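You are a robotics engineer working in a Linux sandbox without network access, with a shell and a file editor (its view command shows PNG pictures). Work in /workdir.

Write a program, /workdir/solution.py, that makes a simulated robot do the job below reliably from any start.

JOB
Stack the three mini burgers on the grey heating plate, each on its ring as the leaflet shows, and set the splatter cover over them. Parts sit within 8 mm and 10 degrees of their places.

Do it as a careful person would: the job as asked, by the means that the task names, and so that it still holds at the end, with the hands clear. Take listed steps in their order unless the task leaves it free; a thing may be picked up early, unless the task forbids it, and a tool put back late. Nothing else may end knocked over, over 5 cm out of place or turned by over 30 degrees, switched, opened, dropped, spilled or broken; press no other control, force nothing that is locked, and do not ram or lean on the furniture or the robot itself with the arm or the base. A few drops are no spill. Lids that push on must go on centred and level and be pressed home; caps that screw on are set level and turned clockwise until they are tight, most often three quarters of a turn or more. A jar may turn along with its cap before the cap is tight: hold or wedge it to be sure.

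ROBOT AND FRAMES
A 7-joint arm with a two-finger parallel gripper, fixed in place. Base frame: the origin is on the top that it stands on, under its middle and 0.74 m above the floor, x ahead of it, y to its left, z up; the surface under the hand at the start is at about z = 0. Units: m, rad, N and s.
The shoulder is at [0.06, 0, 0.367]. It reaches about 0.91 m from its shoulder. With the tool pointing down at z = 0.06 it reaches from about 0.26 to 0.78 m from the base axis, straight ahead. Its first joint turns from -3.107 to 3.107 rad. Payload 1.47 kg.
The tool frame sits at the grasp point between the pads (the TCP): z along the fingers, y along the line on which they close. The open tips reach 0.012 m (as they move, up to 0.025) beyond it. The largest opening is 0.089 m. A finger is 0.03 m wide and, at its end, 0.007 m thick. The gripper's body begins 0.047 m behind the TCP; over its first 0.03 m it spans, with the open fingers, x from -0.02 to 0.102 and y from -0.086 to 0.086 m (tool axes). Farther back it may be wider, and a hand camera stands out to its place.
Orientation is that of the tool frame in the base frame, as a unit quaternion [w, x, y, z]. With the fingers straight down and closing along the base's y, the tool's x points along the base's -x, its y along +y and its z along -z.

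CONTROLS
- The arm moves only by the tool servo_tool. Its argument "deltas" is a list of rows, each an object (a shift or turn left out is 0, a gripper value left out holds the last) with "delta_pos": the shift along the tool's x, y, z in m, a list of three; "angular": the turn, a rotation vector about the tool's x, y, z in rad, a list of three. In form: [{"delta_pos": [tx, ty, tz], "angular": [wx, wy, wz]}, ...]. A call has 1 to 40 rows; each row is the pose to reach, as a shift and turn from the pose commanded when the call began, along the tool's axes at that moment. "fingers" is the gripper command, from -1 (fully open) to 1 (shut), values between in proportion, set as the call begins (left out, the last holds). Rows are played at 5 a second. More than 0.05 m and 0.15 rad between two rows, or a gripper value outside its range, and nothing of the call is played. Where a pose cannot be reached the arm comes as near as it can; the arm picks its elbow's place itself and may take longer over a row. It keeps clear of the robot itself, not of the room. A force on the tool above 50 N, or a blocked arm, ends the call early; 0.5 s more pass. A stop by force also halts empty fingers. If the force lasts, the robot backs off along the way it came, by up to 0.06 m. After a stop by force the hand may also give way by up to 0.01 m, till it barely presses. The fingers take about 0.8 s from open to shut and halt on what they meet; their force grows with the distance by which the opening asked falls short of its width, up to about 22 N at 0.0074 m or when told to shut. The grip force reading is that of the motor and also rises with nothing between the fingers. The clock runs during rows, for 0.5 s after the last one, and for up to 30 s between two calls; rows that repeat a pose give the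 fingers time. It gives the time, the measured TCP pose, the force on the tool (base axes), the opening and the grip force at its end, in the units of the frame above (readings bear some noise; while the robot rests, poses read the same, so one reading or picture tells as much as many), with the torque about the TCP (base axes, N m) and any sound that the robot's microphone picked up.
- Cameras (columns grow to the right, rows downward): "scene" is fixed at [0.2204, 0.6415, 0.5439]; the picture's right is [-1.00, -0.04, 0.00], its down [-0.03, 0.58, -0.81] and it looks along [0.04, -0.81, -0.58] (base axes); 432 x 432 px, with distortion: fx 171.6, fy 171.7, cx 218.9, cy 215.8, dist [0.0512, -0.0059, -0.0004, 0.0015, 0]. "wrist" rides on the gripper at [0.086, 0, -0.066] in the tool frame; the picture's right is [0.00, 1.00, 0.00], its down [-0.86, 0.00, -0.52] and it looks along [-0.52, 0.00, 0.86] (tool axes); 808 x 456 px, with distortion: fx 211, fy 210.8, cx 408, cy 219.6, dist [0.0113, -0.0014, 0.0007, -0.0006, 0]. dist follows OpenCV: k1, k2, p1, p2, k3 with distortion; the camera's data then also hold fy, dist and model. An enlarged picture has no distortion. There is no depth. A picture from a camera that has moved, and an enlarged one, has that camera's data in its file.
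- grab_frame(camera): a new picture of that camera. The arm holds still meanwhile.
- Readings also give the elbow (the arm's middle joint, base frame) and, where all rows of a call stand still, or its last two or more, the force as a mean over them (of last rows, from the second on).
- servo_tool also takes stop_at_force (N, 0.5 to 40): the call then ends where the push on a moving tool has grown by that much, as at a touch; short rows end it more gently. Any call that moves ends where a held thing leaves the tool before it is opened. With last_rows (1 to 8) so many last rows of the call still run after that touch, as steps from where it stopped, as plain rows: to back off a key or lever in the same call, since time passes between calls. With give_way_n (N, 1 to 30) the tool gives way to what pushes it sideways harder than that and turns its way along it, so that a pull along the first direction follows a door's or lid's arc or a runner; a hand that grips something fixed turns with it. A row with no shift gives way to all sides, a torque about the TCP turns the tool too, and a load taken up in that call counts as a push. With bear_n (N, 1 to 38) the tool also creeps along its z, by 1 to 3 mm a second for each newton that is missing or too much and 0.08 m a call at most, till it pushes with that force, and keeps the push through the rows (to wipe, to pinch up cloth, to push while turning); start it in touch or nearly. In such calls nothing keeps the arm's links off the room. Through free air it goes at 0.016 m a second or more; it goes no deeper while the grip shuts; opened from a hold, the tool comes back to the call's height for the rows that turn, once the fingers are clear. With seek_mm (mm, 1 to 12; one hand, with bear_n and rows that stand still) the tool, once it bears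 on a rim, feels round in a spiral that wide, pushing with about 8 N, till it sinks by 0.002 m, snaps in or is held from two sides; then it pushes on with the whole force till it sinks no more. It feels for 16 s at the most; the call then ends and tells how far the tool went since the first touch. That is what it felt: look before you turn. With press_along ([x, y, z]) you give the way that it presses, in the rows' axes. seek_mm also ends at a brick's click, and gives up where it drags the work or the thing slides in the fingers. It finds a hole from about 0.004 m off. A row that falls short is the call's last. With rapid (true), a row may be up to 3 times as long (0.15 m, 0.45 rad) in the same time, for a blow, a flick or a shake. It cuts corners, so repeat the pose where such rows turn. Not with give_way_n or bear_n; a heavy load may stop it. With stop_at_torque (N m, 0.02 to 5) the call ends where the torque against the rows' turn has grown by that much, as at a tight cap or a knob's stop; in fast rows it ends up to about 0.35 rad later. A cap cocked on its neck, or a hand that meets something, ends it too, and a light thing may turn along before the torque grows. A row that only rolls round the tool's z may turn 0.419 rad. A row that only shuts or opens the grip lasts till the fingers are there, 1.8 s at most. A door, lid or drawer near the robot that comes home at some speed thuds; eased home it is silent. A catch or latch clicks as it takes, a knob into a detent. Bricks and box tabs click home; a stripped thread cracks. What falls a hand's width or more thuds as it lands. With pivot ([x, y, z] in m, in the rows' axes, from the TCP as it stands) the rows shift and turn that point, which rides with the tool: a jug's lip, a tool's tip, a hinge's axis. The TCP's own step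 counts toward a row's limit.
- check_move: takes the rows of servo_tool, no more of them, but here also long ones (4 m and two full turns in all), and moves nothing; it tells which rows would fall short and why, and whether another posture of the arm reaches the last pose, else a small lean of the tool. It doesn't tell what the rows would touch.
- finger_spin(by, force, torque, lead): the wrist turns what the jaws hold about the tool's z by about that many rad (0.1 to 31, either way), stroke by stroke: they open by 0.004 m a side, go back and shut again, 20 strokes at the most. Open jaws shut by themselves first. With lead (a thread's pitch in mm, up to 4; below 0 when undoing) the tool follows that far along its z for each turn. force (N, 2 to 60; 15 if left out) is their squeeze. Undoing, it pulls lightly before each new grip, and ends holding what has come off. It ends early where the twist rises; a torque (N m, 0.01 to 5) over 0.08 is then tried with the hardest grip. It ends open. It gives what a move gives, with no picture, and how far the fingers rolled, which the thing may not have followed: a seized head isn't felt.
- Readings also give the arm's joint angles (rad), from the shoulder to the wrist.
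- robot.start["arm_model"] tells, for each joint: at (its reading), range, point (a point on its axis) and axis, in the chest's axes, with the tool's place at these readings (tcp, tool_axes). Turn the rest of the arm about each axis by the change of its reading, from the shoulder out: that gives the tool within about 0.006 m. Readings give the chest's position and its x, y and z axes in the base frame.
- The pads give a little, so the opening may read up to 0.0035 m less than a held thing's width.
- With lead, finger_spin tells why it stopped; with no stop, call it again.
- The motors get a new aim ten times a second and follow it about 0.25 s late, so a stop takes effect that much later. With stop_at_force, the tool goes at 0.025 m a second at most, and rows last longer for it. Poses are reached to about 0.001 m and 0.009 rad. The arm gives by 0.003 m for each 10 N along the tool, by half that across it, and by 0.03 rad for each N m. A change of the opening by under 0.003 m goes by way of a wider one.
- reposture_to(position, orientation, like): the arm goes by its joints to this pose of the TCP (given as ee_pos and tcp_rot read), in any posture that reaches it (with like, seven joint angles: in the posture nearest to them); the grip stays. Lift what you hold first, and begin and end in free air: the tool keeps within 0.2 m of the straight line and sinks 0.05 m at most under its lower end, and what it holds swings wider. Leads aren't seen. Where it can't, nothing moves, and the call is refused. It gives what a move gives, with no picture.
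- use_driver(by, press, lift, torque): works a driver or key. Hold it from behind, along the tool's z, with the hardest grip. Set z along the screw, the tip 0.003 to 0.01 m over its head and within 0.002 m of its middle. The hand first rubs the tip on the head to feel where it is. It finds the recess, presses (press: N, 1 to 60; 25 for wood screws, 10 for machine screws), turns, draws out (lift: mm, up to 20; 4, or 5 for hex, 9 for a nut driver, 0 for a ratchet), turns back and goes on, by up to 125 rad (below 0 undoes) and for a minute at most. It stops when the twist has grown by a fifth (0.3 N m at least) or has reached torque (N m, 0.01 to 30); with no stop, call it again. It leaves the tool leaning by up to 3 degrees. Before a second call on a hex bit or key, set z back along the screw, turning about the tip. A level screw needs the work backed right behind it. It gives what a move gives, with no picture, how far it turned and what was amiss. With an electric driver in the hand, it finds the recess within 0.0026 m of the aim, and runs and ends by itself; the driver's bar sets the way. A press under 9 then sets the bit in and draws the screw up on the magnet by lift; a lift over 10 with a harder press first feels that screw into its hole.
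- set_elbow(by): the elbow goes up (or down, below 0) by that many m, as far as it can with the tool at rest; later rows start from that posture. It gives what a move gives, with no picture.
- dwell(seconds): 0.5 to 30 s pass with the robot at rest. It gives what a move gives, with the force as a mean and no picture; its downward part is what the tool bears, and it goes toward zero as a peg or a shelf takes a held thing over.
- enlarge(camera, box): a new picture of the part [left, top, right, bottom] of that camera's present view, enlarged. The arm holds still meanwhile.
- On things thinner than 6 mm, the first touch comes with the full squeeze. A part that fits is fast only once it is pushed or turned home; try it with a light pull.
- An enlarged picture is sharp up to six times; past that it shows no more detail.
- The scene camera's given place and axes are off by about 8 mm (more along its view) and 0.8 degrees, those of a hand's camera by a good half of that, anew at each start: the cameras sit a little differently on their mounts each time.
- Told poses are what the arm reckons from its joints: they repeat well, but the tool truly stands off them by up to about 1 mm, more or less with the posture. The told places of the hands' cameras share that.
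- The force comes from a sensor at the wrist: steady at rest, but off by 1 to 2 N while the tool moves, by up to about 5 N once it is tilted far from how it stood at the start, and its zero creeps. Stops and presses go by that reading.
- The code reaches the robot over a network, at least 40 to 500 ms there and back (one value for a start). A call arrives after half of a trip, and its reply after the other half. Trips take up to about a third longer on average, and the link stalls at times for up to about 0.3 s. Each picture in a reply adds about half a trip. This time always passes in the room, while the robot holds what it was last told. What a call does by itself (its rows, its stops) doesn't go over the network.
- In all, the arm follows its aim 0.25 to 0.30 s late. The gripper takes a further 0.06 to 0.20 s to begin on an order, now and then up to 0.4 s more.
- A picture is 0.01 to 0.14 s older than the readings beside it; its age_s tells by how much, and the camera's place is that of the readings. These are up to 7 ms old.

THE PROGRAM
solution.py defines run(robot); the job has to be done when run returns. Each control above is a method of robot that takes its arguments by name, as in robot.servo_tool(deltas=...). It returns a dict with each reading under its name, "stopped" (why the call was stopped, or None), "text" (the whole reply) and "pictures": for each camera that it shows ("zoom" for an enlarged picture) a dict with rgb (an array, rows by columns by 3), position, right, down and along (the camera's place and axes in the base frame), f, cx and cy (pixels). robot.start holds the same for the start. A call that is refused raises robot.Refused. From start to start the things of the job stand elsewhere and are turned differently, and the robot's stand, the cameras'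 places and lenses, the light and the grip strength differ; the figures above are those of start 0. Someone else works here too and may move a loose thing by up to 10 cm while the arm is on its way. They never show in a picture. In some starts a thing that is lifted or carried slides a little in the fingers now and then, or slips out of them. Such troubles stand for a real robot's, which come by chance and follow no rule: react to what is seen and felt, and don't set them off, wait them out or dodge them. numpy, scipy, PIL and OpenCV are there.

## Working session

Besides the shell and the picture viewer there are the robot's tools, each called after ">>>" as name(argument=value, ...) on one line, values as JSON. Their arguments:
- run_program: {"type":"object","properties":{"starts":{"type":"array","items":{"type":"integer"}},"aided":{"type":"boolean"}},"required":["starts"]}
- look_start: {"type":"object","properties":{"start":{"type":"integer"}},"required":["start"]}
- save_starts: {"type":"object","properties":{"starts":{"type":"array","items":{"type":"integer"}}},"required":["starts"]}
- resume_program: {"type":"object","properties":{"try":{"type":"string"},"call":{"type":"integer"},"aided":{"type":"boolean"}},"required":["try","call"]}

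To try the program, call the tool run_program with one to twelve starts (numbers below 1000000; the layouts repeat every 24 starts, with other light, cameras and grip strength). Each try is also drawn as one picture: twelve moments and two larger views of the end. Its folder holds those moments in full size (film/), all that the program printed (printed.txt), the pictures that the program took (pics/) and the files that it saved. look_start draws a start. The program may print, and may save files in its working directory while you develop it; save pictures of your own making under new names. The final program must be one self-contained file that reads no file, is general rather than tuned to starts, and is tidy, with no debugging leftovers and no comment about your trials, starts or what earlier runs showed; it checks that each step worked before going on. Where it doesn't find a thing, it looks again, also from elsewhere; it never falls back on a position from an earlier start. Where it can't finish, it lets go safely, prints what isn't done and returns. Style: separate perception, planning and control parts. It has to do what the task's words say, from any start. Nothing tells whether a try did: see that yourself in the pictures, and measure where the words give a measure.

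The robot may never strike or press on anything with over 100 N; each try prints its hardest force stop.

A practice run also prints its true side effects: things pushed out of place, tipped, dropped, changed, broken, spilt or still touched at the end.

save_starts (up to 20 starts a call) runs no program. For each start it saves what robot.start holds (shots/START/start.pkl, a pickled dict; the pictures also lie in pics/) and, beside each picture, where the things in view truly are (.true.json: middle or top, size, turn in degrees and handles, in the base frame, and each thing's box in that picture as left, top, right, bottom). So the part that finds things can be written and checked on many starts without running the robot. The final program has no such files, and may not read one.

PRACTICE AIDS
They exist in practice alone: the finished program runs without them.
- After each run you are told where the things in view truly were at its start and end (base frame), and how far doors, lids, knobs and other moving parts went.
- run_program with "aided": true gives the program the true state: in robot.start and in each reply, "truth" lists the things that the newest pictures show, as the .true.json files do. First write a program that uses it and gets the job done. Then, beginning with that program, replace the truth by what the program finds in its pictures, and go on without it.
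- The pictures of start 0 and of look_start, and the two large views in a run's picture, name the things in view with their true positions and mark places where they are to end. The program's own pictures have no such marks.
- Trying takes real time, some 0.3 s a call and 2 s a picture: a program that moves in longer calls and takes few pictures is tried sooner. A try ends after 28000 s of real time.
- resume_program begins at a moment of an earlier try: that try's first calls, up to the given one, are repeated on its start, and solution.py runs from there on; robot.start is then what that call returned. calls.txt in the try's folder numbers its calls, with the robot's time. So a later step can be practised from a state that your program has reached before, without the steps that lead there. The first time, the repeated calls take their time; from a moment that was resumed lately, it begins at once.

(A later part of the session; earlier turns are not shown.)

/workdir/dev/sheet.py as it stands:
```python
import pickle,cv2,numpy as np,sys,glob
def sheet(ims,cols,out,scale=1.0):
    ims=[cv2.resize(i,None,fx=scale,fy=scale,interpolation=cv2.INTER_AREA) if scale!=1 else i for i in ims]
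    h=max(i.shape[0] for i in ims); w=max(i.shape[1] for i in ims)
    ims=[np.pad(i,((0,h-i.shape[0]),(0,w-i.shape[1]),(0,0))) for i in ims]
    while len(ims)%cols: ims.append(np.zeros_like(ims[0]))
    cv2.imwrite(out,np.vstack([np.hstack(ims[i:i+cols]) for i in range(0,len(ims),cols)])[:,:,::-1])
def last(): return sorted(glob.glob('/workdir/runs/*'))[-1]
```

```bash
cd /workdir && ls && wc -l src/*.py && cat src/a_head.py src/b_job.py
```

```text
dev
pics
runs
shots
solution.py
src
start0
  123 src/a_head.py
  132 src/b_job.py
  117 src/c_view.py
  194 src/d_fit.py
  124 src/e_search.py
  245 src/f_scene.py
  269 src/g_plan.py
   77 src/h_control.py
  389 src/i_steps.py
 1670 total
"""Stacks three mini burgers on the heating plate and sets the splatter cover over them.

The file has five parts: the job's data, perception, planning, control and the
job's steps. Poses are 4 x 4 matrices in the base frame. A thing's own frame
has its origin in the middle of its underside and z up. Units: m, rad, N.
"""
from collections import Counter
from dataclasses import dataclass
from functools import cached_property, lru_cache

import cv2
import numpy as np
from scipy.optimize import least_squares
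from scipy.spatial.transform import Rotation


class Trouble(Exception):
    """A step did not work."""


class Lost(Trouble):
    """A thing has got away, but should lie near where it was last known."""


# =============================================================================
# Geometry
# =============================================================================

def make_pose(position=(0, 0, 0), turn=(0, 0, 0)):
    """The pose with this position and rotation vector."""
    pose = np.eye(4)
    pose[:3, :3] = cv2.Rodrigues(np.array(turn, float))[0]
    pose[:3, 3] = position
    return pose


def level_pose(x, y, z, yaw=0.0):
    return make_pose((x, y, z), (0, 0, yaw))


def shifted(pose, shift):
    """The pose moved by a shift along the base's axes."""
    return make_pose(shift) @ pose


def inverse(pose):
    result = np.eye(4)
    result[:3, :3] = pose[:3, :3].T
    result[:3, 3] = -pose[:3, :3].T @ pose[:3, 3]
    return result


def transform(pose, points):
    return np.asarray(points, float) @ pose[:3, :3].T + pose[:3, 3]


def turn_of(rotation):
    return Rotation.from_matrix(rotation[:3, :3]).as_rotvec()


def yaw_of(pose):
    return float(np.arctan2(pose[1, 0], pose[0, 0]))


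def tilt_of(pose):
    return float(np.arccos(np.clip(pose[2, 2], -1, 1)))


def wrap(angle, period=2 * np.pi):
    return (angle + period / 2) % period - period / 2


def ground_distance(first, second):
    """The horizontal distance between two poses."""
    return float(np.linalg.norm(first[:2, 3] - second[:2, 3]))


def difference(first, second):
    """The distance and the angle between two poses."""
    change = inverse(first) @ second
    return float(np.linalg.norm(change[:3, 3])), float(np.linalg.norm(turn_of(change)))


def between(first, second, part):
    """The pose that lies this part of the way from one pose to another."""
    change = inverse(first) @ second
    return first @ make_pose(change[:3, 3] * part, turn_of(change) * part)


def circle(radius, z=0.0, count=48):
    angles = np.arange(count) * 2 * np.pi / count
    return np.c_[radius * np.cos(angles), radius * np.sin(angles), np.full(count, z)]


def lathe(*profile):
    """Points on the solid of revolution with this (radius, z) profile."""
    return np.vstack([circle(radius, z) for radius, z in profile])


def rectangle(length, width, z, step=0.01):
    """Points along the sides of a level rectangle."""
    xs = np.linspace(-length / 2, length / 2, int(length / step) + 2)
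    ys = np.linspace(-width / 2, width / 2, int(width / step) + 2)
    return np.vstack([lattice(xs, ys[[0, -1]], [z]), lattice(xs[[0, -1]], ys[1:-1], [z])])


def rounded_rectangle(length, width, corner, z):
    arcs = circle(corner, z, 24)
    return arcs + np.sign(arcs + 1e-9) * (length / 2 - corner, width / 2 - corner, 0)


def plan_distance(points, length, width, corner=0.0):
    """Signed distances of (x, y) points from a rectangle with rounded corners."""
    over = np.abs(points) - (length / 2 - corner, width / 2 - corner)
    return np.linalg.norm(np.maximum(over, 0), axis=-1) + np.minimum(over.max(-1), 0) - corner


def block(length, width, height):
    return np.vstack([rectangle(length, width, 0.0), rectangle(length, width, height)])


def lattice(xs, ys, zs):
    return np.stack(np.meshgrid(xs, ys, zs, indexing="ij"), -1).reshape(-1, 3)


# =============================================================================
# The job's things
# =============================================================================

@dataclass(frozen=True, eq=False)
class Kind:
    """A sort of thing, as the camera sees it and as the hand meets it."""
    name: str
    width: float
    height: float
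    boxes: tuple              # its body: (x, y, z, length, width, height, corner radius) each
    colours: tuple = ()       # the shades inside its outline
    outline: np.ndarray = None
    berth: float = 0.003      # how far the hand keeps from its sides
    squeeze: float = 0.002    # by how much the opening asked falls short of its width
    square: bool = False

    @cached_property
    def extent(self):
        """The radius of a circle about its origin that holds it, with its berth."""
        return self.berth + max(np.hypot(abs(x) + length / 2, abs(y) + width / 2)
                                for x, y, _, length, width, _, _ in self.boxes)


@dataclass(eq=False)
class Thing:
    kind: Kind
    pose: np.ndarray

    def distance(self, points):
        """Signed distances of points from the body, which its berth makes wider."""
        local = transform(inverse(self.pose), points)
        result = np.full(local.shape[:-1], np.inf)
        for x, y, z, length, width, height, corner in self.kind.boxes:
            aside = plan_distance(local[..., :2] - (x, y), length, width, corner) - self.kind.berth
            above = np.abs(local[..., 2] - z - height / 2) - height / 2
            outside = np.hypot(np.maximum(aside, 0), np.maximum(above, 0))
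            result = np.minimum(result, outside + np.minimum(np.maximum(aside, above), 0))
        return result

    def heights(self, points):
        """The height of its top under each point, 0 where a point lies beside it."""
        local = transform(inverse(self.pose), points)[..., :2]
        return np.max([np.where(plan_distance(local - (x, y), length, width, corner) < 0,
                                self.pose[2, 3] + z + height, 0.0)
                       for x, y, z, length, width, height, corner in self.kind.boxes], axis=0)


def round_part(name, colours, height, *profile, **more):
    radius = max(radius for radius, _ in profile)
    box = (0, 0, 0, 2 * radius, 2 * radius, height, radius)
    return Kind(name, 2 * radius, height, (box,), colours, lathe(*profile), **more)


# The outline of a bun base is that of its pale cut face.
BASE = round_part("bun base", ("crumb",), 0.016, (0.0277, 0.016), squeeze=0.003)
TOP = round_part("bun top", ("crust",), 0.024, (0.027, 0), (0.028, 0.003), (0.0275, 0.008),
                 (0.025, 0.013), (0.021, 0.0175), (0.015, 0.0212), (0.007, 0.0235), squeeze=0.003)
PATTY = round_part("patty", ("beef",), 0.012, (0.027, 0), (0.028, 0.006), (0.027, 0.012))
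CHICKEN = round_part("chicken fillet", ("breading",), 0.015,
                     (0.0265, 0), (0.0275, 0.0075), (0.0265, 0.015))
ONION = round_part("onion ring", ("batter",), 0.012, (0.022, 0), (0.0255, 0.002), (0.027, 0.006),
                   (0.0255, 0.010), (0.022, 0.012))
TOMATO = round_part("tomato slice", ("tomato",), 0.009, (0.0265, 0), (0.0265, 0.009))
CHEDDAR = Kind("cheddar square", 0.05, 0.004, ((0, 0, 0, 0.05, 0.05, 0.004, 0),), ("cheese",),
               block(0.05, 0.05, 0.004), square=True)

# The leaflet's burgers from the bottom up, for the rings with one, two and three dots.
RECIPES = ((BASE, PATTY, CHEDDAR, TOMATO, TOP),
           (BASE, PATTY, CHEDDAR, PATTY, TOP),
           (BASE, CHICKEN, ONION, CHEDDAR, TOP))
PARTS = (BASE, TOP, PATTY, CHICKEN, ONION, TOMATO, CHEDDAR)

RING_PLACES = (-0.086, 0.0, 0.086)
RING_RADIUS = 0.030
PLATE_FLOOR = 0.006
DOT_PITCH, DOT_SIDE = 0.0111, 0.056
PLATE = Kind("heating plate", 0.124, 0.013,
             ((0, 0, 0, 0.3, 0.124, PLATE_FLOOR, 0),
              (0, 0.056, 0, 0.3, 0.012, 0.013, 0), (0, -0.056, 0, 0.3, 0.012, 0.013, 0),
              (0.1445, 0, 0, 0.011, 0.124, 0.013, 0), (-0.1445, 0, 0, 0.011, 0.124, 0.013, 0)),
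             ("grey",), block(0.3, 0.124, 0.013), berth=0.002)

KNOB_FOOT = 0.080
KNOB = round_part("knob", ("red",), 0.022, (0.012, 0), (0.012, 0.022))
COVER = Kind("splatter cover", KNOB.width, KNOB_FOOT + KNOB.height,
             ((0, 0, 0, 0.272, 0.094, KNOB_FOOT, 0.014),
              (0, 0, KNOB_FOOT, KNOB.width, KNOB.width, KNOB.height, KNOB.width / 2)),
             ("veiled table",),
             np.vstack([rounded_rectangle(0.272, 0.094, 0.014, 0.0),
                        rounded_rectangle(0.272, 0.094, 0.014, 0.072),
                        rounded_rectangle(0.256, 0.078, 0.006, KNOB_FOOT)]),
             berth=0.005, squeeze=0.012)

BUN_BOARD = Kind("bun board", 0.19, 0.01, ((0, 0, 0, 0.27, 0.19, 0.01, 0),), ("wood",),
                 block(0.27, 0.19, 0.01), berth=0.002)
RAIL_PLACE = 0.086
FILLING_BOARD = Kind("filling board", 0.26, 0.01,
                     ((0, 0, 0, 0.27, 0.26, 0.01, 0), (0, RAIL_PLACE, 0.01, 0.26, 0.026, 0.008, 0)),
                     ("white",), block(0.27, 0.26, 0.01), berth=0.002)

# The leaflet stands like a tent. Its frame lies in the middle of its front foot, y to the back.
LEAFLET = Kind("leaflet", 0.42, 0.265,
               tuple((0, 0.096 + 0.277 * z, z, 0.42, 0.193 - 0.555 * z, 0.034, 0)
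                     for z in np.arange(8) * 0.034),
               outline=np.vstack([lattice((-0.215, 0.215), (-0.004, 0.193), [0]),
                                  lattice((-0.215, 0.215), [0.147], [0.27])]), berth=0.016)

# The robot's stand and the mast on it, in the base frame.
STAND = Kind("stand", 0.35, 0.1, ((-0.04, 0.045, 0, 0.35, 0.35, 0.105, 0),
                                  (-0.08, 0.15, 0, 0.1, 0.1, 1.0, 0.05)),
             outline=np.vstack([lattice((-0.2, 0.135), (-0.13, 0.22), (0.05, 0.1)), circle(0.125)]))

# The hand: how far the fingertips reach beyond the TCP at each opening.
WIDEST_OPENING = 0.089
TIP_REACH = ((0.0, 0.0245), (0.0215, 0.025), (0.0355, 0.0242), (0.0488, 0.0228), (0.0581, 0.0212),
             (0.0707, 0.0181), (0.0799, 0.0154), (WIDEST_OPENING, 0.0122))
FINGER_WIDTH = 0.03
PALM = -0.047


def tip_reach(opening):
    return float(np.interp(opening, *zip(*TIP_REACH)))


def finger_sections(opening):
    """A finger from tip to root as (z, inner y, outer y) in the tool frame."""
    tip, inner = tip_reach(opening), opening / 2
    return ((tip, inner, inner + 0.007), (tip - 0.025, inner, inner + 0.013),
            (tip - 0.034, inner, inner + 0.025), (PALM, 0.015, inner + 0.04))
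```

```bash
cd /workdir && cat src/g_plan.py src/h_control.py
```

```text
# =============================================================================
# Planning
# =============================================================================

SHOULDER = np.array([0.06, 0.0])
LEANS = (0, 0.15, 0.3, 0.45, 0.6, 0.75, -0.15, -0.3, -0.45, -0.6)
TIP_GAP = 0.0025        # between the fingertips and the underside of the part they hold
LEAST_ROOM = 0.001      # between the hand and anything else, beyond that thing's berth
SPARE_OPENING = 0.016
LOOK_HEIGHT = 0.10
ABOVE = 0.04
HOVER = 0.05
COVER_HOVER = 0.09


def hand_down(position, yaw, lean=0.0):
    """The pose of a hand that points down with its camera toward yaw; lean raises the camera."""
    return level_pose(*position, yaw) @ make_pose(turn=(0, -lean, 0)) @ np.diag([1, -1, -1, 1.0])


def hand_out(bearing, radius, z, lean=0.0):
    """A hand at this bearing and distance from the shoulder, with its camera outside."""
    x, y = SHOULDER + radius * np.array([np.cos(bearing), np.sin(bearing)])
    return hand_down((x, y, z), bearing, lean)


def bearing_of(pose):
    return float(np.arctan2(pose[1, 3] - SHOULDER[1], pose[0, 3] - SHOULDER[0]))


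def twist_of(tool):
    """How far the wrist is turned from having the camera outside."""
    return wrap(yaw_of(tool) - bearing_of(tool))


def raised(pose, height):
    return shifted(pose, (0, 0, height))


@lru_cache(maxsize=None)
def hand_points(opening):
    """Points on the fingers and on the gripper's body, in the tool frame."""
    z, inner, outer = np.array(finger_sections(opening))[::-1].T
    xs = np.linspace(-FINGER_WIDTH / 2, FINGER_WIDTH / 2, 5)
    fingers = [lattice(xs, np.outer((-1, 1), (np.interp(level, z, inner),
                                              np.interp(level, z, outer))).ravel(), [level])
               for level in z[-1] - np.array([0, 0.005, 0.012, 0.025, 0.034, 0.045])]
    half = finger_sections(opening)[-1][2] + 0.004
    body = [lattice(np.linspace(-0.024, 0.106, 9), np.linspace(-half, half, 9), [PALM + 0.004]),
            rectangle(0.15, 2 * half, PALM - 0.03, 0.02) + (0.031, 0, 0),
            rectangle(0.15, 0.12, PALM - 0.06, 0.02) + (0.031, 0, 0)]
    return np.vstack(fingers + body)


def body_points(kind):
    """Points on a carried thing, in its own frame."""
    _, _, _, length, width, height, corner = kind.boxes[0]
    if corner < width / 2:
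        return np.vstack([rectangle(length, width, z, 0.015) for z in (0, height)])
    return np.vstack([circle(width / 2, z, 16) for z in (0, height)])


class Kinematics:
    """The arm's chain of joints, from the model that the robot tells."""

    def __init__(self, start):
        model, chest = start["arm_model"], np.array(start["chest position"])
        self.home, self.limits = np.array(model["at"]), np.array(model["range"])
        self.points = np.array(model["point"]) + chest
        self.axes = np.array(model["axis"]) / np.linalg.norm(model["axis"], axis=1)[:, None]
        self.tool = make_pose(np.array(model["tcp"]) + chest, turn_of(np.array(model["tool_axes"]).T))

    def chain(self, joints):
        """The tool's pose, and a point on each joint's axis and its direction."""
        pose, points, axes = np.eye(4), [], []
        for point, axis, angle in zip(self.points, self.axes, joints - self.home):
            points.append(pose[:3, :3] @ point + pose[:3, 3])
            axes.append(pose[:3, :3] @ axis)
            turn = make_pose(turn=axis * angle)
            turn[:3, 3] = point - turn[:3, :3] @ point
            pose = pose @ turn
        return pose @ self.tool, np.array(points), np.array(axes)

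    def solve(self, tool):
        """The joints that reach a pose with the elbow up and the least roll in the arm, or None."""
        joints = np.array([bearing_of(tool), 0.3, 0, 2.2, 0, 0.7, -twist_of(tool)])
        for round_ in range(32):
            pose, points, axes = self.chain(joints)
            error = np.r_[tool[:3, 3] - pose[:3, 3], 0.3 * turn_of(tool @ inverse(pose))]
            jacobian = np.vstack([np.cross(axes, pose[:3, 3] - points).T, 0.3 * axes.T])
            solver = jacobian.T @ np.linalg.inv(jacobian @ jacobian.T + 3e-5 * np.eye(6))
            unroll = (solver @ jacobian - np.eye(7)) @ (joints * (0, 0, 1, 0, 1, 0, 0)) * (round_ < 22)
            if np.linalg.norm(error) < 1e-4 and np.abs(unroll).max() < 0.02:
                return joints if joints[3] > 0.45 and abs(joints[2]) < 0.9 else None
            step = solver @ error + unroll
            step *= min(1, 0.5 / (np.abs(step).max() + 1e-9))
            joints = np.clip(joints + step, self.limits[:, 0] + 0.06, self.limits[:, 1] - 0.06)
        return None


@dataclass
class Load:
    """A thing in the hand, and its pose in the tool frame."""
    thing: Thing
    pose: np.ndarray


class Planner:
    """Chooses grips, ways to set things down, viewpoints and routes that keep clear of the scene."""

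    def __init__(self, kinematics, scene):
        self.kinematics, self.scene = kinematics, scene

    def room(self, tool, opening, load=None, but=None):
        """The clearance of the hand, with its load, at a pose."""
        points = hand_points(round(opening, 3))
        if load is not None:
            points = np.vstack([points, transform(load.pose, body_points(load.thing.kind))])
        return self.scene.clearance(transform(tool, points), load.thing if load else but)

    def arm_room(self, joints):
        """The clearance of the forearm and the wrist."""
        points = self.kinematics.chain(joints)[1]
        balls = np.vstack([np.linspace(points[3], points[4], 5), np.linspace(points[5], points[6], 3)])
        return self.scene.clearance(balls, radii=0.06)

    def strain(self, *tools):
        """How awkward the arm's posture is at these poses; endless if one is out of reach."""
        postures = []
        for tool in tools:
            joints = self.kinematics.solve(tool)
            if joints is None or self.arm_room(joints) < 0:
                return np.inf
            postures.append(joints)
        roll = np.abs(postures)[:, [2, 4]].sum(1).max()
        return 0.3 * roll + 3 * max(0.0, np.max(postures, axis=0)[3] - 3.02)

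    def cheapest(self, options, thing, axis, lift, later=lambda key: 0.0):
        """The best of some (cost, tool pose, key) options for holding a thing, as (cost, pose).

        The fingers must be able to open and shut there, and to come and go along the
        axis. A pose may be raised by up to lift to clear what lies under the fingertips.
        later tells by an option's key what it will cost afterwards.
        """
        shut, wide = thing.kind.width, thing.kind.width + SPARE_OPENING
        best = (np.inf, None)
        for cost, tool, key in sorted(options, key=lambda option: option[0]):
            if cost >= best[0]:
                break
            cost += later(key)
            heights = np.arange(0, lift + 1e-6, 0.001) if cost < best[0] else ()
            height = next((height for height in heights if all(
                self.room(shifted(tool, axis * height), opening, but=thing) > LEAST_ROOM
                for opening in (shut, wide))), None)
            if height is None:
                continue
            way = [shifted(tool, axis * (height + more)) for more in (0, 0.005, 0.015, 0.03, HOVER)]
            room = min(self.room(pose, wide, but=thing) for pose in way[1:])
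            cost += 100 * height + 100 * max(0, 0.006 - room)
            if room > LEAST_ROOM and cost < best[0]:
                cost += self.strain(way[0], way[-1])
                if cost < best[0]:
                    best = (cost, way[0])
        return best

    def grip(self, thing, goal=None, near=None):
        """The tool pose for gripping a thing so that it can be set down on a goal, or None."""
        kind = thing.kind
        gap, lift = TIP_GAP, min(0.004, kind.height - TIP_GAP - 0.004)
        if kind is COVER:
            gap += KNOB_FOOT
        elif kind is CHEDDAR:
            gap, lift = -TIP_GAP, TIP_GAP + 0.002

        @lru_cache(maxsize=None)
        def later(key):
            if goal is None:
                return 0.0
            return self.set_down(Load(thing, inverse(grip_pose(kind, gap, *key))), goal)[0]

        options = []
        for yaw in np.radians(np.arange(0, 360, 90 if kind.square else 15)):
            for lean in LEANS:
                tool = thing.pose @ grip_pose(kind, gap, yaw, lean)
                cost = abs(lean) * (1.2 if lean > 0 else 1.6) + posture_cost(tool, near)
                if kind is COVER:
                    cost += abs(np.cos(yaw))
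                options.append((cost, tool, (yaw if kind is COVER else 0.0, lean)))
        return self.cheapest(options, thing, thing.pose[:3, 2], lift, later)[1]

    def set_down(self, load, goal, near=None):
        """The best tool pose for setting a load on a goal, turned as its shape allows, with its cost."""
        thing = load.thing
        step = 180 if thing.kind is COVER else 90 if thing.kind.square else 15
        tools = [goal @ level_pose(0, 0, 0, yaw) @ inverse(load.pose)
                 for yaw in np.radians(np.arange(0, 360, step))]
        options = [(posture_cost(tool, near), tool, None) for tool in tools]
        return self.cheapest(options, thing, goal[:3, 2], 0.006)

    def viewpoint(self, tool, opening):
        """A pose above a grip, and aside if it can be, from which the thing shows at another angle."""
        aside = [tool[:3, 1] * 0.06, tool[:3, 1] * -0.06, tool[:3, 0] * -0.05, np.zeros(3)]
        poses = [shifted(tool, shift * (1, 1, 0) + (0, 0, height))
                 for height in (LOOK_HEIGHT, LOOK_HEIGHT + 0.05, HOVER) for shift in aside]
        for pose in poses:
            if self.room(pose, opening) > 0.02 and self.strain(pose) < 0.5:
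                return pose
        return raised(tool, HOVER)

    def parking_places(self, part):
        """The nearest places on bare table where a part is out of the way and easy to grip again."""
        cells = CELLS[::4, ::4][cv2.erode(self.scene.table.astype(np.uint8), np.ones((31, 31)),
                                          borderValue=0)[::4, ::4] > 0]
        radius = np.linalg.norm(cells[:, :2] - SHOULDER, axis=1)
        cells = cells[(radius > 0.25) & (radius < 0.62) & (cells[:, 0] > 0)]
        room = np.min([thing.distance(cells + (0, 0, 0.002)) - (0.05 if thing.kind.height > 0.05 else 0)
                       for thing in self.scene.things(but=part)], axis=0)
        cost = np.linalg.norm(cells - part.pose[:3, 3], axis=1) + 20 * np.maximum(0, 0.06 - room)
        return [level_pose(*cells[index]) for index in cost.argsort()[:40:8] if room[index] > 0.035]

    def line_is_clear(self, start, goal, opening, load):
        """Whether a straight way is no tighter than its ends, or wide enough anyway."""
        count = int(np.linalg.norm(goal[:3, 3] - start[:3, 3]) / 0.015) + 3
        rooms = [self.room(between(start, goal, part), opening, load) for part in np.linspace(0, 1, count)]
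        return min(rooms) > min(0.015, rooms[0], rooms[-1]) - 0.002

    def sweep_is_clear(self, start, goal, opening, load, least):
        for joints in np.linspace(start, goal, int(np.abs(goal - start).max() / 0.07) + 3):
            if self.room(self.kinematics.chain(joints)[0], opening, load) < least \
                    or self.arm_room(joints) < 0:
                return False
        return True

    def routes(self, joints, goal, opening, load):
        """Clear routes to a pose as lists of joint angles, the lowest first."""
        start, end = self.kinematics.chain(joints)[0], self.kinematics.solve(goal)
        if end is None:
            return
        least = min(0.02, self.room(start, opening, load), self.room(goal, opening, load)) - 0.003
        bearing = (bearing_of(start) + bearing_of(goal)) / 2
        turn = level_pose(0, 0, 0, -(twist_of(start) + twist_of(goal)) / 2)
        for z in (0.0, 0.13, 0.17, 0.22, 0.28, 0.34):
            first, last = ([raised(pose, z - pose[2, 3])] if z > pose[2, 3] + 0.01 else []
                           for pose in (start, goal))
            middles = [[]] + [[hand_out(bearing, radius, z) @ turn] for radius in (0.4, 0.3) if z]
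            for middle in middles:
                vias = map(self.kinematics.solve, first + middle + last)
                route = [via for via in vias if via is not None] + [end]
                if all(self.sweep_is_clear(a, b, opening, load, least)
                       for a, b in zip([joints] + route, route)):
                    yield route


def grip_pose(kind, gap, yaw, lean):
    """The tool's pose in a thing's frame for a grip with the lowest point of the tips at gap."""
    # A leaning finger meets the thing near the lower corner of its tip.
    along = min(FINGER_WIDTH / 2, 0.003 / max(1e-6, abs(np.sin(lean))))
    contact = (np.sign(lean) * (along - FINGER_WIDTH / 2), 0, tip_reach(kind.width))
    return hand_down((0, 0, gap + along * abs(np.sin(lean))), yaw, lean) @ make_pose(np.negative(contact))


def posture_cost(tool, near):
    """Dislike of a twisted or sideways tipped hand, and of leaving a pose already taken."""
    cost = 0.06 * twist_of(tool) ** 2 + 1.5 * abs(tool[2, 1])
    if near is not None:
        cost += 0.8 * np.linalg.norm(turn_of(inverse(near) @ tool))
    return cost


# =============================================================================
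# Control
# =============================================================================

TOUCH_FORCE = 3.5


class Arm:
    """The robot's controls in terms of poses, with its latest readings."""

    def __init__(self, robot):
        self.robot, self.reading = robot, robot.start
        self.camera = Camera()

    @property
    def tool(self):
        w, x, y, z = self.reading["tcp_rot"]
        return make_pose(self.reading["ee_pos"], Rotation.from_quat([x, y, z, w]).as_rotvec())

    @property
    def joints(self):
        return np.array(self.reading["joint angles"])

    @property
    def opening(self):
        return self.reading["width"]

    def call(self, control, **arguments):
        try:
            reply = getattr(self.robot, control)(**arguments)
        except self.robot.Refused as refusal:
            raise Trouble(f"{control} was refused: {refusal}") from None
        if "ee_pos" in reply:
            self.reading = reply
        return reply

    def look(self):
        picture = self.call("grab_frame", camera="wrist")["pictures"]["wrist"]
        return View(self.camera, picture, self.tool, self.opening)

    def is_at(self, pose, tolerance=0.003):
        shift, turn = difference(self.tool, pose)
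        return shift < tolerance and turn < 10 * tolerance

    def follow(self, goal, parts, **extras):
        """Moves the tool along a straight line, in rows that end at these parts of the way."""
        change = inverse(self.tool) @ goal
        rows = [{"delta_pos": (change[:3, 3] * part).tolist(),
                 "angular": (turn_of(change) * part).tolist()} for part in parts]
        self.call("servo_tool", deltas=rows, **extras)

    def slide(self, goal):
        """Moves the tool straight through free air. Tells whether it got there."""
        shift, turn = difference(self.tool, goal)
        count = int(min(39, max(shift / 0.025, turn / 0.1))) + 1
        self.follow(goal, np.arange(1, count + 1) / count)
        return self.is_at(goal)

    def feel_to(self, goal):
        """Moves the tool straight, ever more slowly, till a touch. Tells how far it stayed short."""
        way = max(difference(self.tool, goal)[0], 0.001)
        left = np.r_[np.arange(0.0, 0.004, 0.001), 0.004, 0.006, np.arange(0.009, 0.12, 0.004)]
        self.follow(goal, 1 - left[left < way][::-1] / way, stop_at_force=TOUCH_FORCE)
        return difference(self.tool, goal)[0] if self.reading["stopped"] else 0.0

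    def swing(self, tool, joints):
        """Moves by the joints to a pose."""
        x, y, z, w = Rotation.from_matrix(tool[:3, :3]).as_quat().tolist()
        self.call("reposture_to", position=tool[:3, 3].tolist(), orientation=[w, x, y, z],
                  like=joints.tolist())
        return self.is_at(tool, 0.008)

    def set_fingers(self, opening):
        command = float(np.clip(1 - 2 * opening / WIDEST_OPENING, -1, 1))
        self.call("servo_tool", deltas=[{}], fingers=command)
```

```bash
cd /workdir && cat src/i_steps.py; cat dev/wrap.py; cat dev/load.py; cat dev/build.py
```

```text
# =============================================================================
# The job's steps
# =============================================================================

SURVEY_BEARINGS = np.array([-1.4, -0.7, 0.0, 0.7, 1.4])
MOST_TROUBLES = 14


class Job:
    """Surveys the table, builds the burgers layer by layer and covers them."""

    def __init__(self, robot):
        self.arm, self.scene = Arm(robot), Scene()
        self.planner = Planner(Kinematics(robot.start), self.scene)
        self.load = None
        self.settings = Counter()       # how often a part was set on each (ring, layer)
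        self.covered = False

    # ---- Moving about ----

    def go(self, goal):
        """Brings the hand to a pose through free air."""
        arm, planner = self.arm, self.planner
        posture = planner.kinematics.solve(goal)
        for attempt in range(4):
            near = difference(arm.tool, goal)[0] < 0.16 and (
                posture is None or np.abs(posture - arm.joints).max() < 0.6)
            if near and attempt != 1 and planner.line_is_clear(arm.tool, goal, arm.opening, self.load):
                arrived = arm.slide(goal)
            else:
                route = next(planner.routes(arm.joints, goal, arm.opening, self.load), None)
                if route is None:
                    raise Trouble("there is no clear way for the hand")
                arrived = all(self.sweep(joints) for joints in route)
            if arrived:
                return
            if self.load is not None:
                self.check_load()
        raise Trouble("the hand does not get where it should")

    def sweep(self, goal):
        """Moves the joints straight to a posture, or else the tool along the same way."""
        arm, chain = self.arm, self.planner.kinematics.chain
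        stages = int(abs(goal[0] - arm.joints[0])) + 1
        for joints in np.linspace(arm.joints, goal, stages + 1)[1:]:
            try:
                arrived = arm.swing(chain(joints)[0], joints)
            except Trouble:
                count = int(np.abs(joints - arm.joints).max() / 0.4) + 1
                arrived = all(arm.slide(chain(each)[0])
                              for each in np.linspace(arm.joints, joints, count + 1)[1:])
            if not arrived:
                return False
        return True

    def look_from(self, poses):
        """Views from those of the poses that the hand can get to."""
        views = []
        for pose in poses:
            if self.planner.room(pose, self.arm.opening, self.load) < 0.02 \
                    or self.planner.strain(pose) == np.inf:
                continue
            try:
                self.go(pose)
            except Trouble as trouble:
                print(f"A viewpoint is left out: {trouble}.")
                continue
            views.append(self.arm.look())
        return views

    def look_round(self, radius, z, lean, twist=0.0):
        """Views from a row of bearings, beginning at the nearer end."""
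        bearings = SURVEY_BEARINGS[::-1] if bearing_of(self.arm.tool) > 0 else SURVEY_BEARINGS
        return self.look_from(hand_out(bearing, radius, z, lean) @ level_pose(0, 0, 0, twist)
                              for bearing in bearings)

    def look_at_plate(self, count=4):
        """Views of the plate from different sides and heights."""
        poses = []
        for along, z, twist, lean in ((0.0, 0.23, 0.0, 0.3), (0.06, 0.17, 1.6, 0.0),
                                      (0.0, 0.16, 0.0, 0.0), (-0.06, 0.17, -1.6, 0.0))[:count]:
            spot = self.scene.plate.pose @ make_pose((along, 0, 0))
            radius = max(np.linalg.norm(spot[:2, 3] - SHOULDER), 0.26 + 0.25 * lean)
            poses.append(hand_out(bearing_of(spot), radius, z, lean) @ level_pose(0, 0, 0, twist))
        return self.look_from(poses)

    # ---- Finding things ----

    def survey(self):
        """Finds all things anew. The first time, it also calibrates the camera."""
        arm, scene = self.arm, self.scene
        first = not arm.camera.calibrated
        arm.set_fingers(WIDEST_OPENING)
        if first:
            self.go(hand_out(bearing_of(arm.tool), 0.36, 0.35, 0.2))
        views = self.look_round(0.42, 0.39, 0.45)
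        if len(views) < 2:
            raise Trouble("the table cannot be surveyed")
        if first:
            arm.camera.balance(views)
            scene.plate = Thing(PLATE, sight_plate(scene, views))
            read_furniture(scene, views)
            read_cover(scene, views)
        views += self.measure_plate(views, calibrate=first)
        arm.camera.calibrated = True
        read_furniture(scene, views)
        read_cover(scene, views)
        complete = read_parts(scene, views)
        while self.drop_disturbed(views):
            complete = read_parts(scene, views)
        for radius, z, lean, twist in ((0.28, 0.24, 0.0, 1.5), (0.58, 0.36, 0.5, 0.0)):
            if not complete:
                views += self.look_round(radius, z, lean, twist)
                complete = read_parts(scene, views)

    def measure_plate(self, wide_views, calibrate=False):
        """Measures the plate's pose, given views from afar. Returns the close views it took."""
        scene = self.scene
        if not calibrate:
            rough = sight_plate(scene, wide_views)
            turn = wrap(yaw_of(rough) - yaw_of(scene.plate.pose), np.pi)
            scene.move_plate(level_pose(*rough[:3, 3], yaw_of(scene.plate.pose) + turn))
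        views = self.look_at_plate()
        if len(views) < 2:
            raise Trouble("the plate cannot be seen from near")
        fit = fit_plate(views + wide_views, scene.plate.pose, calibrate)
        if fit.support < FOUND:
            raise Trouble("the plate's outline does not fit")
        scene.move_plate(read_dots(views, fit.pose) if calibrate else fit.pose)
        return views

    def drop_disturbed(self, views):
        """Takes the top parts that are no longer in their places off the burgers' lists."""
        scene, disturbed = self.scene, False
        for stack in filter(None, scene.stacks):
            top = Thing(stack[-1].kind, stack[-1].pose)
            if any(ground_distance(top.pose, part.pose) < 0.055 for part in scene.loose):
                continue
            nearest = best_views(scene, views, top, 2)
            if refit(scene, top, nearest, but=stack[-1]):
                moved = ground_distance(top.pose, stack[-1].pose) > 0.005
            else:
                moved = all(is_gone(scene, top, view) for view in nearest)
            if moved:
                stack.pop()
                disturbed = True
        return disturbed

    def check_plate(self, view):
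        """Raises a Trouble if a view shows that the plate is not where it was."""
        pose = self.scene.plate.pose
        fit = fit_outline([view], PLATE, pose, FLAT, 0.008, self.scene.screens())
        if fit.sight > 0.3 and (fit.support < 0.3 or ground_distance(fit.pose, pose) > 0.0035
                                or abs(wrap(yaw_of(fit.pose) - yaw_of(pose))) > 0.03):
            raise Trouble("the plate is not where it was")

    def find(self, thing, views):
        """Corrects a part's or the cover's pose from close views. Tells whether it is there."""
        if thing.kind is not COVER:
            return refit(self.scene, thing, views)
        fit = locate_cover(self.scene, views, thing.pose, STANDING)
        if fit is not None:
            thing.pose = fit.pose
        return fit is not None

    # ---- Handling a thing ----

    def plan_grip(self, thing, goal, near=None):
        grip = self.planner.grip(thing, goal, near)
        if grip is None:
            raise Trouble(f"there is no way to grip the {thing.kind.name}")
        return grip

    def approach(self, thing, goal):
        """Brings the open hand just above a thing, looking twice on the way. Returns the grip."""
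        arm, opening = self.arm, thing.kind.width + SPARE_OPENING
        for _ in range(3):
            grip = self.plan_grip(thing, goal)
            self.go(self.planner.viewpoint(grip, arm.opening))
            far = arm.look()
            follow_parts(self.scene, far)
            if not self.find(thing, [far]):
                break
            if ground_distance(thing.pose, arm.tool) > 0.13:
                continue
            grip = self.plan_grip(thing, goal, grip)
            arm.set_fingers(opening)
            self.go(shifted(grip, thing.pose[:3, 2] * ABOVE))
            close, before = arm.look(), thing.pose
            if not self.find(thing, [close]):
                follow_parts(self.scene, close)
            elif ground_distance(thing.pose, before) < 0.006 and self.find(thing, [far, close]):
                return self.plan_grip(thing, goal, grip)
        raise Trouble(f"the {thing.kind.name} is not where it was")

    def pick(self, thing, grip):
        """Grips a thing, lifts it and checks that it came along."""
        arm, kind, axis = self.arm, thing.kind, thing.pose[:3, 2]
        self.go(shifted(grip, axis * ABOVE))
        short = arm.feel_to(grip)
        if short > 0.004:
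            arm.slide(shifted(grip, axis * HOVER))
            raise Trouble(f"a finger met something at the {kind.name}")
        if short:
            arm.slide(shifted(arm.tool, axis * 0.002))
        arm.set_fingers(kind.width - kind.squeeze)
        in_hand = inverse(arm.tool) @ thing.pose
        in_hand[1, 3] = 0.0
        self.load = Load(thing, in_hand)
        arm.slide(shifted(grip, axis * HOVER))
        self.check_load()

    def check_load(self):
        """Looks how the load sits in the hand, and returns the view. A lost load is a Trouble."""
        arm, load = self.arm, self.load
        view = arm.look()
        in_hand = locate_held(self.scene, view, load.thing.kind, load.pose)
        if in_hand is None:
            self.let_go()
            raise Lost(f"the {load.thing.kind.name} is not in the hand")
        load.pose = in_hand
        return view

    def let_go(self):
        """Opens the hand and notes its load as lying under it."""
        arm, thing = self.arm, self.load.thing
        pose = arm.tool @ self.load.pose
        arm.set_fingers(thing.kind.width + SPARE_OPENING)
        height = self.scene.ground(pose[None, :3, 3], but=thing)[0]
        thing.pose, self.load = level_pose(*pose[:2, 3], height, yaw_of(pose)), None

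    def plan_set_down(self, goal, near=None):
        tool = self.planner.set_down(self.load, goal, near)[1]
        if tool is None:
            raise Trouble(f"there is no way to set the {self.load.thing.kind.name} down")
        return tool

    def put(self, goal):
        """Carries the load to a goal, sets it down gently and returns a view from above."""
        arm, thing = self.arm, self.load.thing
        tool = self.plan_set_down(goal)
        height = COVER_HOVER if thing.kind is COVER else HOVER
        self.go(raised(tool, height))
        view = self.check_load()
        if self.scene.plate.heights(goal[None, :3, 3])[0]:
            self.check_plate(view)
        tool = self.plan_set_down(goal, tool)
        if not arm.slide(raised(tool, height if thing.kind is COVER else 0.018)):
            self.check_load()
        if thing.kind is COVER:
            arm.slide(raised(tool, 0.02))
        short = arm.feel_to(raised(tool, 0.0003))
        print("short", round(short, 4))
        self.let_go()
        arm.slide(raised(tool, HOVER))
        return arm.look()

    def transfer(self, thing, goal):
        """Moves a thing to a goal and looks where it came to lie."""
        grip = self.approach(thing, goal)
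        if self.adopt(thing):
            self.arm.slide(raised(self.arm.tool, 0.02))
            return
        self.pick(thing, grip)
        view = self.put(goal)
        if not self.find(thing, [view]):
            raise Lost(f"the {thing.kind.name} is not where it was set down")
        self.adopt(thing)

    # ---- The burgers and the cover ----

    def open_rings(self):
        """The rings that still lack their part of the leaflet's present step."""
        stacks = self.scene.stacks
        layer = min(map(len, stacks))
        return [ring for ring, stack in enumerate(stacks) if len(stack) == layer < len(RECIPES[ring])]

    def adopt(self, thing):
        """Counts a thing as done if it sits well in a place that waits for it."""
        scene = self.scene
        if thing.kind is COVER:
            seat = raised(scene.plate.pose, PLATE_FLOOR)
            self.covered = sits_at(thing, seat, 0.004, np.pi)
            return self.covered
        for ring in self.open_rings():
            stack = scene.stacks[ring]
            tolerance = min(0.0025 + 0.0012 * self.settings[ring, len(stack)], 0.0065)
            if RECIPES[ring][len(stack)] is thing.kind \
                    and sits_at(thing, scene.next_place(ring), tolerance, np.pi / 2):
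                scene.loose.remove(thing)
                stack.append(thing)
                return True
        return False

    def next_move(self):
        """The next part to move and its goal. What lies astray on the plate goes first."""
        scene, planner = self.scene, self.planner
        strays = [part for part in scene.loose if scene.lies_on_plate(part)]
        moves = [(part, ring) for ring in self.open_rings() for part in strays or scene.loose
                 if part.kind is RECIPES[ring][len(scene.stacks[ring])]
                 and all(other is part or ground_distance(other.pose, scene.next_place(ring)) > 0.062
                         for other in strays)]
        moves.sort(key=lambda move: ground_distance(move[0].pose, scene.next_place(move[1])))
        for part, ring in moves:
            if planner.grip(part, scene.next_place(ring)) is not None:
                self.settings[ring, len(scene.stacks[ring])] += 1
                return part, scene.next_place(ring)
        wanted = [part for part, _ in moves]
        in_the_way = [other for part in wanted for other in scene.loose
                      if ground_distance(part.pose, other.pose) < 0.14 and other not in wanted]
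        for part in strays + wanted + in_the_way:
            for place in planner.parking_places(part):
                if planner.grip(part, place) is not None:
                    return part, place
        raise Trouble("no part for the next step can be found or gripped")

    def step(self):
        """Does the next move of the job."""
        if self.open_rings():
            self.transfer(*self.next_move())
        elif self.drop_disturbed(self.look_at_plate(1)):
            raise Trouble("a burger has been disturbed")
        else:
            self.transfer(self.scene.cover, raised(self.scene.plate.pose, PLATE_FLOOR))

    def unload(self):
        """Sets down whatever the hand still holds, where it does no harm."""
        if self.load is None:
            return
        thing = self.load.thing
        for place in [thing.pose] + self.planner.parking_places(thing):
            try:
                if self.load is not None:
                    self.put(place)
            except Trouble as trouble:
                print(f"Setting down failed: {trouble}.")
        if self.load is not None:
            self.arm.feel_to(raised(self.arm.tool, -0.1))
            self.let_go()

    def withdraw(self):
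        """Takes the empty hand well above the table."""
        try:
            self.go(hand_out(bearing_of(self.arm.tool), 0.36, 0.32, 0.2))
        except Trouble:
            self.arm.slide(raised(self.arm.tool, 0.1))

    def work(self):
        """Works till the cover is on, surveying the table anew after a trouble."""
        surveyed, troubles = False, 0
        for _ in range(60):
            try:
                if not surveyed:
                    self.survey()
                    surveyed = True
                self.step()
            except Trouble as trouble:
                print(f"Trouble: {trouble}.")
                troubles += 1
                surveyed = surveyed and isinstance(trouble, Lost)
                self.unload()
            if self.covered or troubles == MOST_TROUBLES:
                break
        self.withdraw()

    def report(self):
        if self.covered:
            print("Done: the three burgers are stacked and covered.")
            return
        for ring, (recipe, stack) in enumerate(zip(RECIPES, self.scene.stacks), 1):
            if len(stack) < len(recipe):
                print(f"Not done: burger {ring} lacks", ", ".join(k.name for k in recipe[len(stack):]))
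        print("Not done: the cover is not in its place.")


def sits_at(thing, place, tolerance, period):
    """Whether a thing lies level at a place, and turned to it if it is not round."""
    turn = wrap(yaw_of(thing.pose) - yaw_of(place), period)
    return (ground_distance(thing.pose, place) < tolerance and tilt_of(thing.pose) < 0.08
            and abs(thing.pose[2, 3] - place[2, 3]) < 0.003
            and (abs(turn) < 0.09 or not (thing.kind.square or thing.kind is COVER)))


def run(robot):
    job = Job(robot)
    job.work()
    job.report()


# ---- dev logging ----
import pickle as _pk, time as _tm, traceback as _tb
_LOG=[]; _STATE={'t':0,'truth':None}
_NM={'mini bun base':BASE,'mini bun top':TOP,'mini patty':PATTY,'chicken fillet':CHICKEN,'onion ring':ONION,'tomato slice':TOMATO,'cheddar square':CHEDDAR,'heating plate':PLATE,'splatter cover':COVER}
_f=open('dev.txt','w')
def _say(*a): print('%6.1f'%_STATE['t'],*a,file=_f,flush=True)
_print=print
def print(*a,**k):
    if 'file' not in k: _say('PRINT',*a)
    _print(*a,**k)
class _Proxy:
    def __init__(s,r): s.r=r; s.start=r.start; s.Refused=r.Refused; _LOG.append(('start',{},_strip(r.start)))
    def __getattr__(s,n):
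        def f(**k):
            try: rep=getattr(s.r,n)(**k)
            except s.r.Refused as e: _LOG.append((n,k,str(e))); _say('REFUSED',n,e); raise
            _LOG.append((n,k,_strip(rep))); _STATE['t']=rep.get('time_s',_STATE['t']); _STATE['n']=len(_LOG)-1
            if rep.get('truth'): _STATE['truth']=rep['truth']
            if rep.get('stopped') or rep.get('sound'): _say('#%d STOP'%(len(_LOG)-1),n,rep.get('stopped'),rep.get('sound'),rep.get('wrist_force'))
            return rep
        return f
def _strip(rep):
    d=dict(rep); d['pictures']={k:dict(p,rgb=cv2.imencode('.png',np.asarray(p['rgb']),[16,1])[1]) for k,p in (rep.get('pictures') or {}).items()}; return d
def _err(kind,pose):
    T=[t for t in _STATE['truth'] or [] if _NM.get(t['name']) is kind]
    c=transform(pose,(0,0,kind.height/2)); s='at %s tilt %.0f'%(c.round(4),np.degrees(tilt_of(pose)))
    if T:
        t=min(T,key=lambda t:np.linalg.norm(c-t['centre'])); s+=' ERR %s true tilt %s'%(((c-t['centre'])*1000).round(1),t['tilt'])
        if kind.square or kind in (COVER,PLATE): s+=' yawerr %.1f'%np.degrees(wrap(yaw_of(pose)-np.radians(t['yaw']),np.pi/2))
    return s
_fo=fit_outline
def fit_outline(*a,**k):
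    f=_fo(*a,**k); _STATE.setdefault('fits',[]).append(f); return f
def _sup(pose):
    F=_STATE.pop('fits',[]); m=[f for f in F if pose is not None and np.allclose(f.pose,pose,atol=1e-6)]
    return ('sup %.2f sight %.2f'%(m[-1].support,m[-1].sight)) if m else 'sups %s'%[round(f.support,2) for f in F[-5:]]
def _hook(name,after):
    o=getattr(Job,name)
    def g(self,*a,**k):
        _STATE.pop('fits',None)
        try: r=o(self,*a,**k)
        except Trouble: _say('#%s'%_STATE.get('n'),name,'raised',_sup(None)); raise
        after(self,r,*a,**k); return r
    setattr(Job,name,g)
_hook('find',lambda s,r,t,v: _say('#%d find'%_STATE['n'],t.kind.name,len(v),r,_err(t.kind,t.pose),_sup(t.pose if r else None)))
_hook('check_load',lambda s,r: _say('#%d held'%_STATE['n'],(s.load.pose[:3,3]*1000).round(1),'w',s.arm.opening,'g',s.arm.reading['grip_force'],_err(s.load.thing.kind,s.arm.tool@s.load.pose),_sup(s.arm.tool@s.load.pose)))
_hook('next_move',lambda s,r: _say('MOVE',r[0].kind.name,r[0].pose[:3,3].round(3),'->',r[1][:3,3].round(4)))
_hook('approach',lambda s,r,t,g: _say('grip twist %.2f lean %.2f'%(twist_of(r),np.arcsin((inverse(t.pose)@r)[2,0])),'in hand',((inverse(r)@t.pose)[:3,3]*1000).round(1)))
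_hook('let_go',lambda s,r: _say('let go twist %.2f'%twist_of(s.arm.tool),s.arm.joints.round(2),s.arm.reading['wrist_force']))
_hook('adopt',lambda s,r,t: r and _say('adopted',t.kind.name))
_hook('check_plate',lambda s,r,v: _say('plate',((_STATE['fits'][-1].pose-s.scene.plate.pose)[:2,3]*1000).round(1),_sup(None)))
_hook('survey',lambda s,r: _say('SURVEY',len(s.scene.loose),'plate',_err(PLATE,s.scene.plate.pose),'mount',s.arm.camera.mount[:3,3].round(4),turn_of(s.arm.camera.mount).round(4)))
_run=run
def run(robot):
    try: _run(_Proxy(robot))
    except Exception: _say(_tb.format_exc()); raise
    finally: _say('cpu',_tm.process_time()); _pk.dump(_LOG,open('replay.pkl','wb'))
"""exec all of src/*.py into one namespace; helpers for logs"""
import sys,glob,pickle,json,os,time
sys.path.insert(0,'/workdir/dev')
for _f in sorted(glob.glob('/workdir/src/*.py')): exec(compile(open(_f).read(),_f,'exec'))
from sheet import sheet
np.set_printoptions(precision=4,suppress=True,linewidth=170)
def qpose(p,q):
    T=np.eye(4); T[:3,:3]=Rotation.from_quat([q[1],q[2],q[3],q[0]]).as_matrix(); T[:3,3]=p; return T
NAMES={'mini bun base':BASE,'mini bun top':TOP,'mini patty':PATTY,'chicken fillet':CHICKEN,'onion ring':ONION,'tomato slice':TOMATO,'cheddar square':CHEDDAR,'heating plate':PLATE,'splatter cover':COVER,'bun board':BUN_BOARD,'fillings board':FILLING_BOARD,'leaflet':LEAFLET}
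def true_thing(t):
    k=NAMES.get(t['name'])
    if k is None: return None
    c=t['centre']; z=c[2]-k.height/2 if k in PARTS else (0 if c[2]-t['size'][2]/2<0.002 else c[2]-t['size'][2]/2)
    if k in PARTS and t['tilt']==0:
        for s in (0,.006,.01,.018): 
            if abs(z-s)<.0008: z=s
    T=level_pose(c[0],c[1],z,np.radians(t['yaw']))
    if k is LEAFLET: T=T@make_pose((0,-0.096,0))
    th=Thing(k,T); th.tilt=t['tilt']; th.centre=np.array(c); return th
def old_log(d):
    for p,m,ref in pickle.load(open('/workdir/dev/ds.pkl','rb')):
        if d in p:
            L=pickle.load(open('/workdir/'+p,'rb')); cam=Camera(); cam.mount=make_pose(m[:3],m[3:]); V=[]
            for q in L:
                v=View(cam,q,qpose(q['ee'],q['rot']),q['width']); v.tag=q['tag']; v.truth=[x for x in map(true_thing,q['truth'] or []) if x]; V.append(v)
            cam.balance([v for v in V if v.tag=='survey']); return V
OLD=['009_start0/','009_start7/','009_start10/','009_start20/','009_start22/','006_start0/','008_start0/']
def u8(v,gain=1.0): return np.clip(v.rgb*gain,0,255).astype(np.uint8)
def crop(v,centre,half=0.045,size=260,draw=(),dots=(),gain=1.2):
    c,d=v.project(np.array([centre])); c=c[0]; h=half*v.focus[0]/d[0]; s=size/2/h
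    im=cv2.warpAffine(u8(v,gain),np.array([[s,0,size/2-s*c[0]],[0,s,size/2-s*c[1]]]),(size,size),flags=cv2.INTER_CUBIC)
    for P,col in draw:
        uv=((v.project(P)[0]-c)*s+size/2); cv2.polylines(im,[cv2.convexHull(np.clip(uv*8,-1e6,1e6).astype(np.int32))],True,col,1,cv2.LINE_AA,3)
    for uv,col in dots:
        for p in (uv-c)*s+size/2: cv2.circle(im,(int(p[0]),int(p[1])),1,col,-1)
    return im
import glob,sys
s=''.join(open(f).read() for f in sorted(glob.glob('/workdir/src/*.py')))
if 'final' not in sys.argv: s+=open('/workdir/dev/wrap.py').read()
open('/workdir/solution.py','w').write(s); compile(s,'solution.py','exec'); print(len(s.splitlines()),'lines')
```

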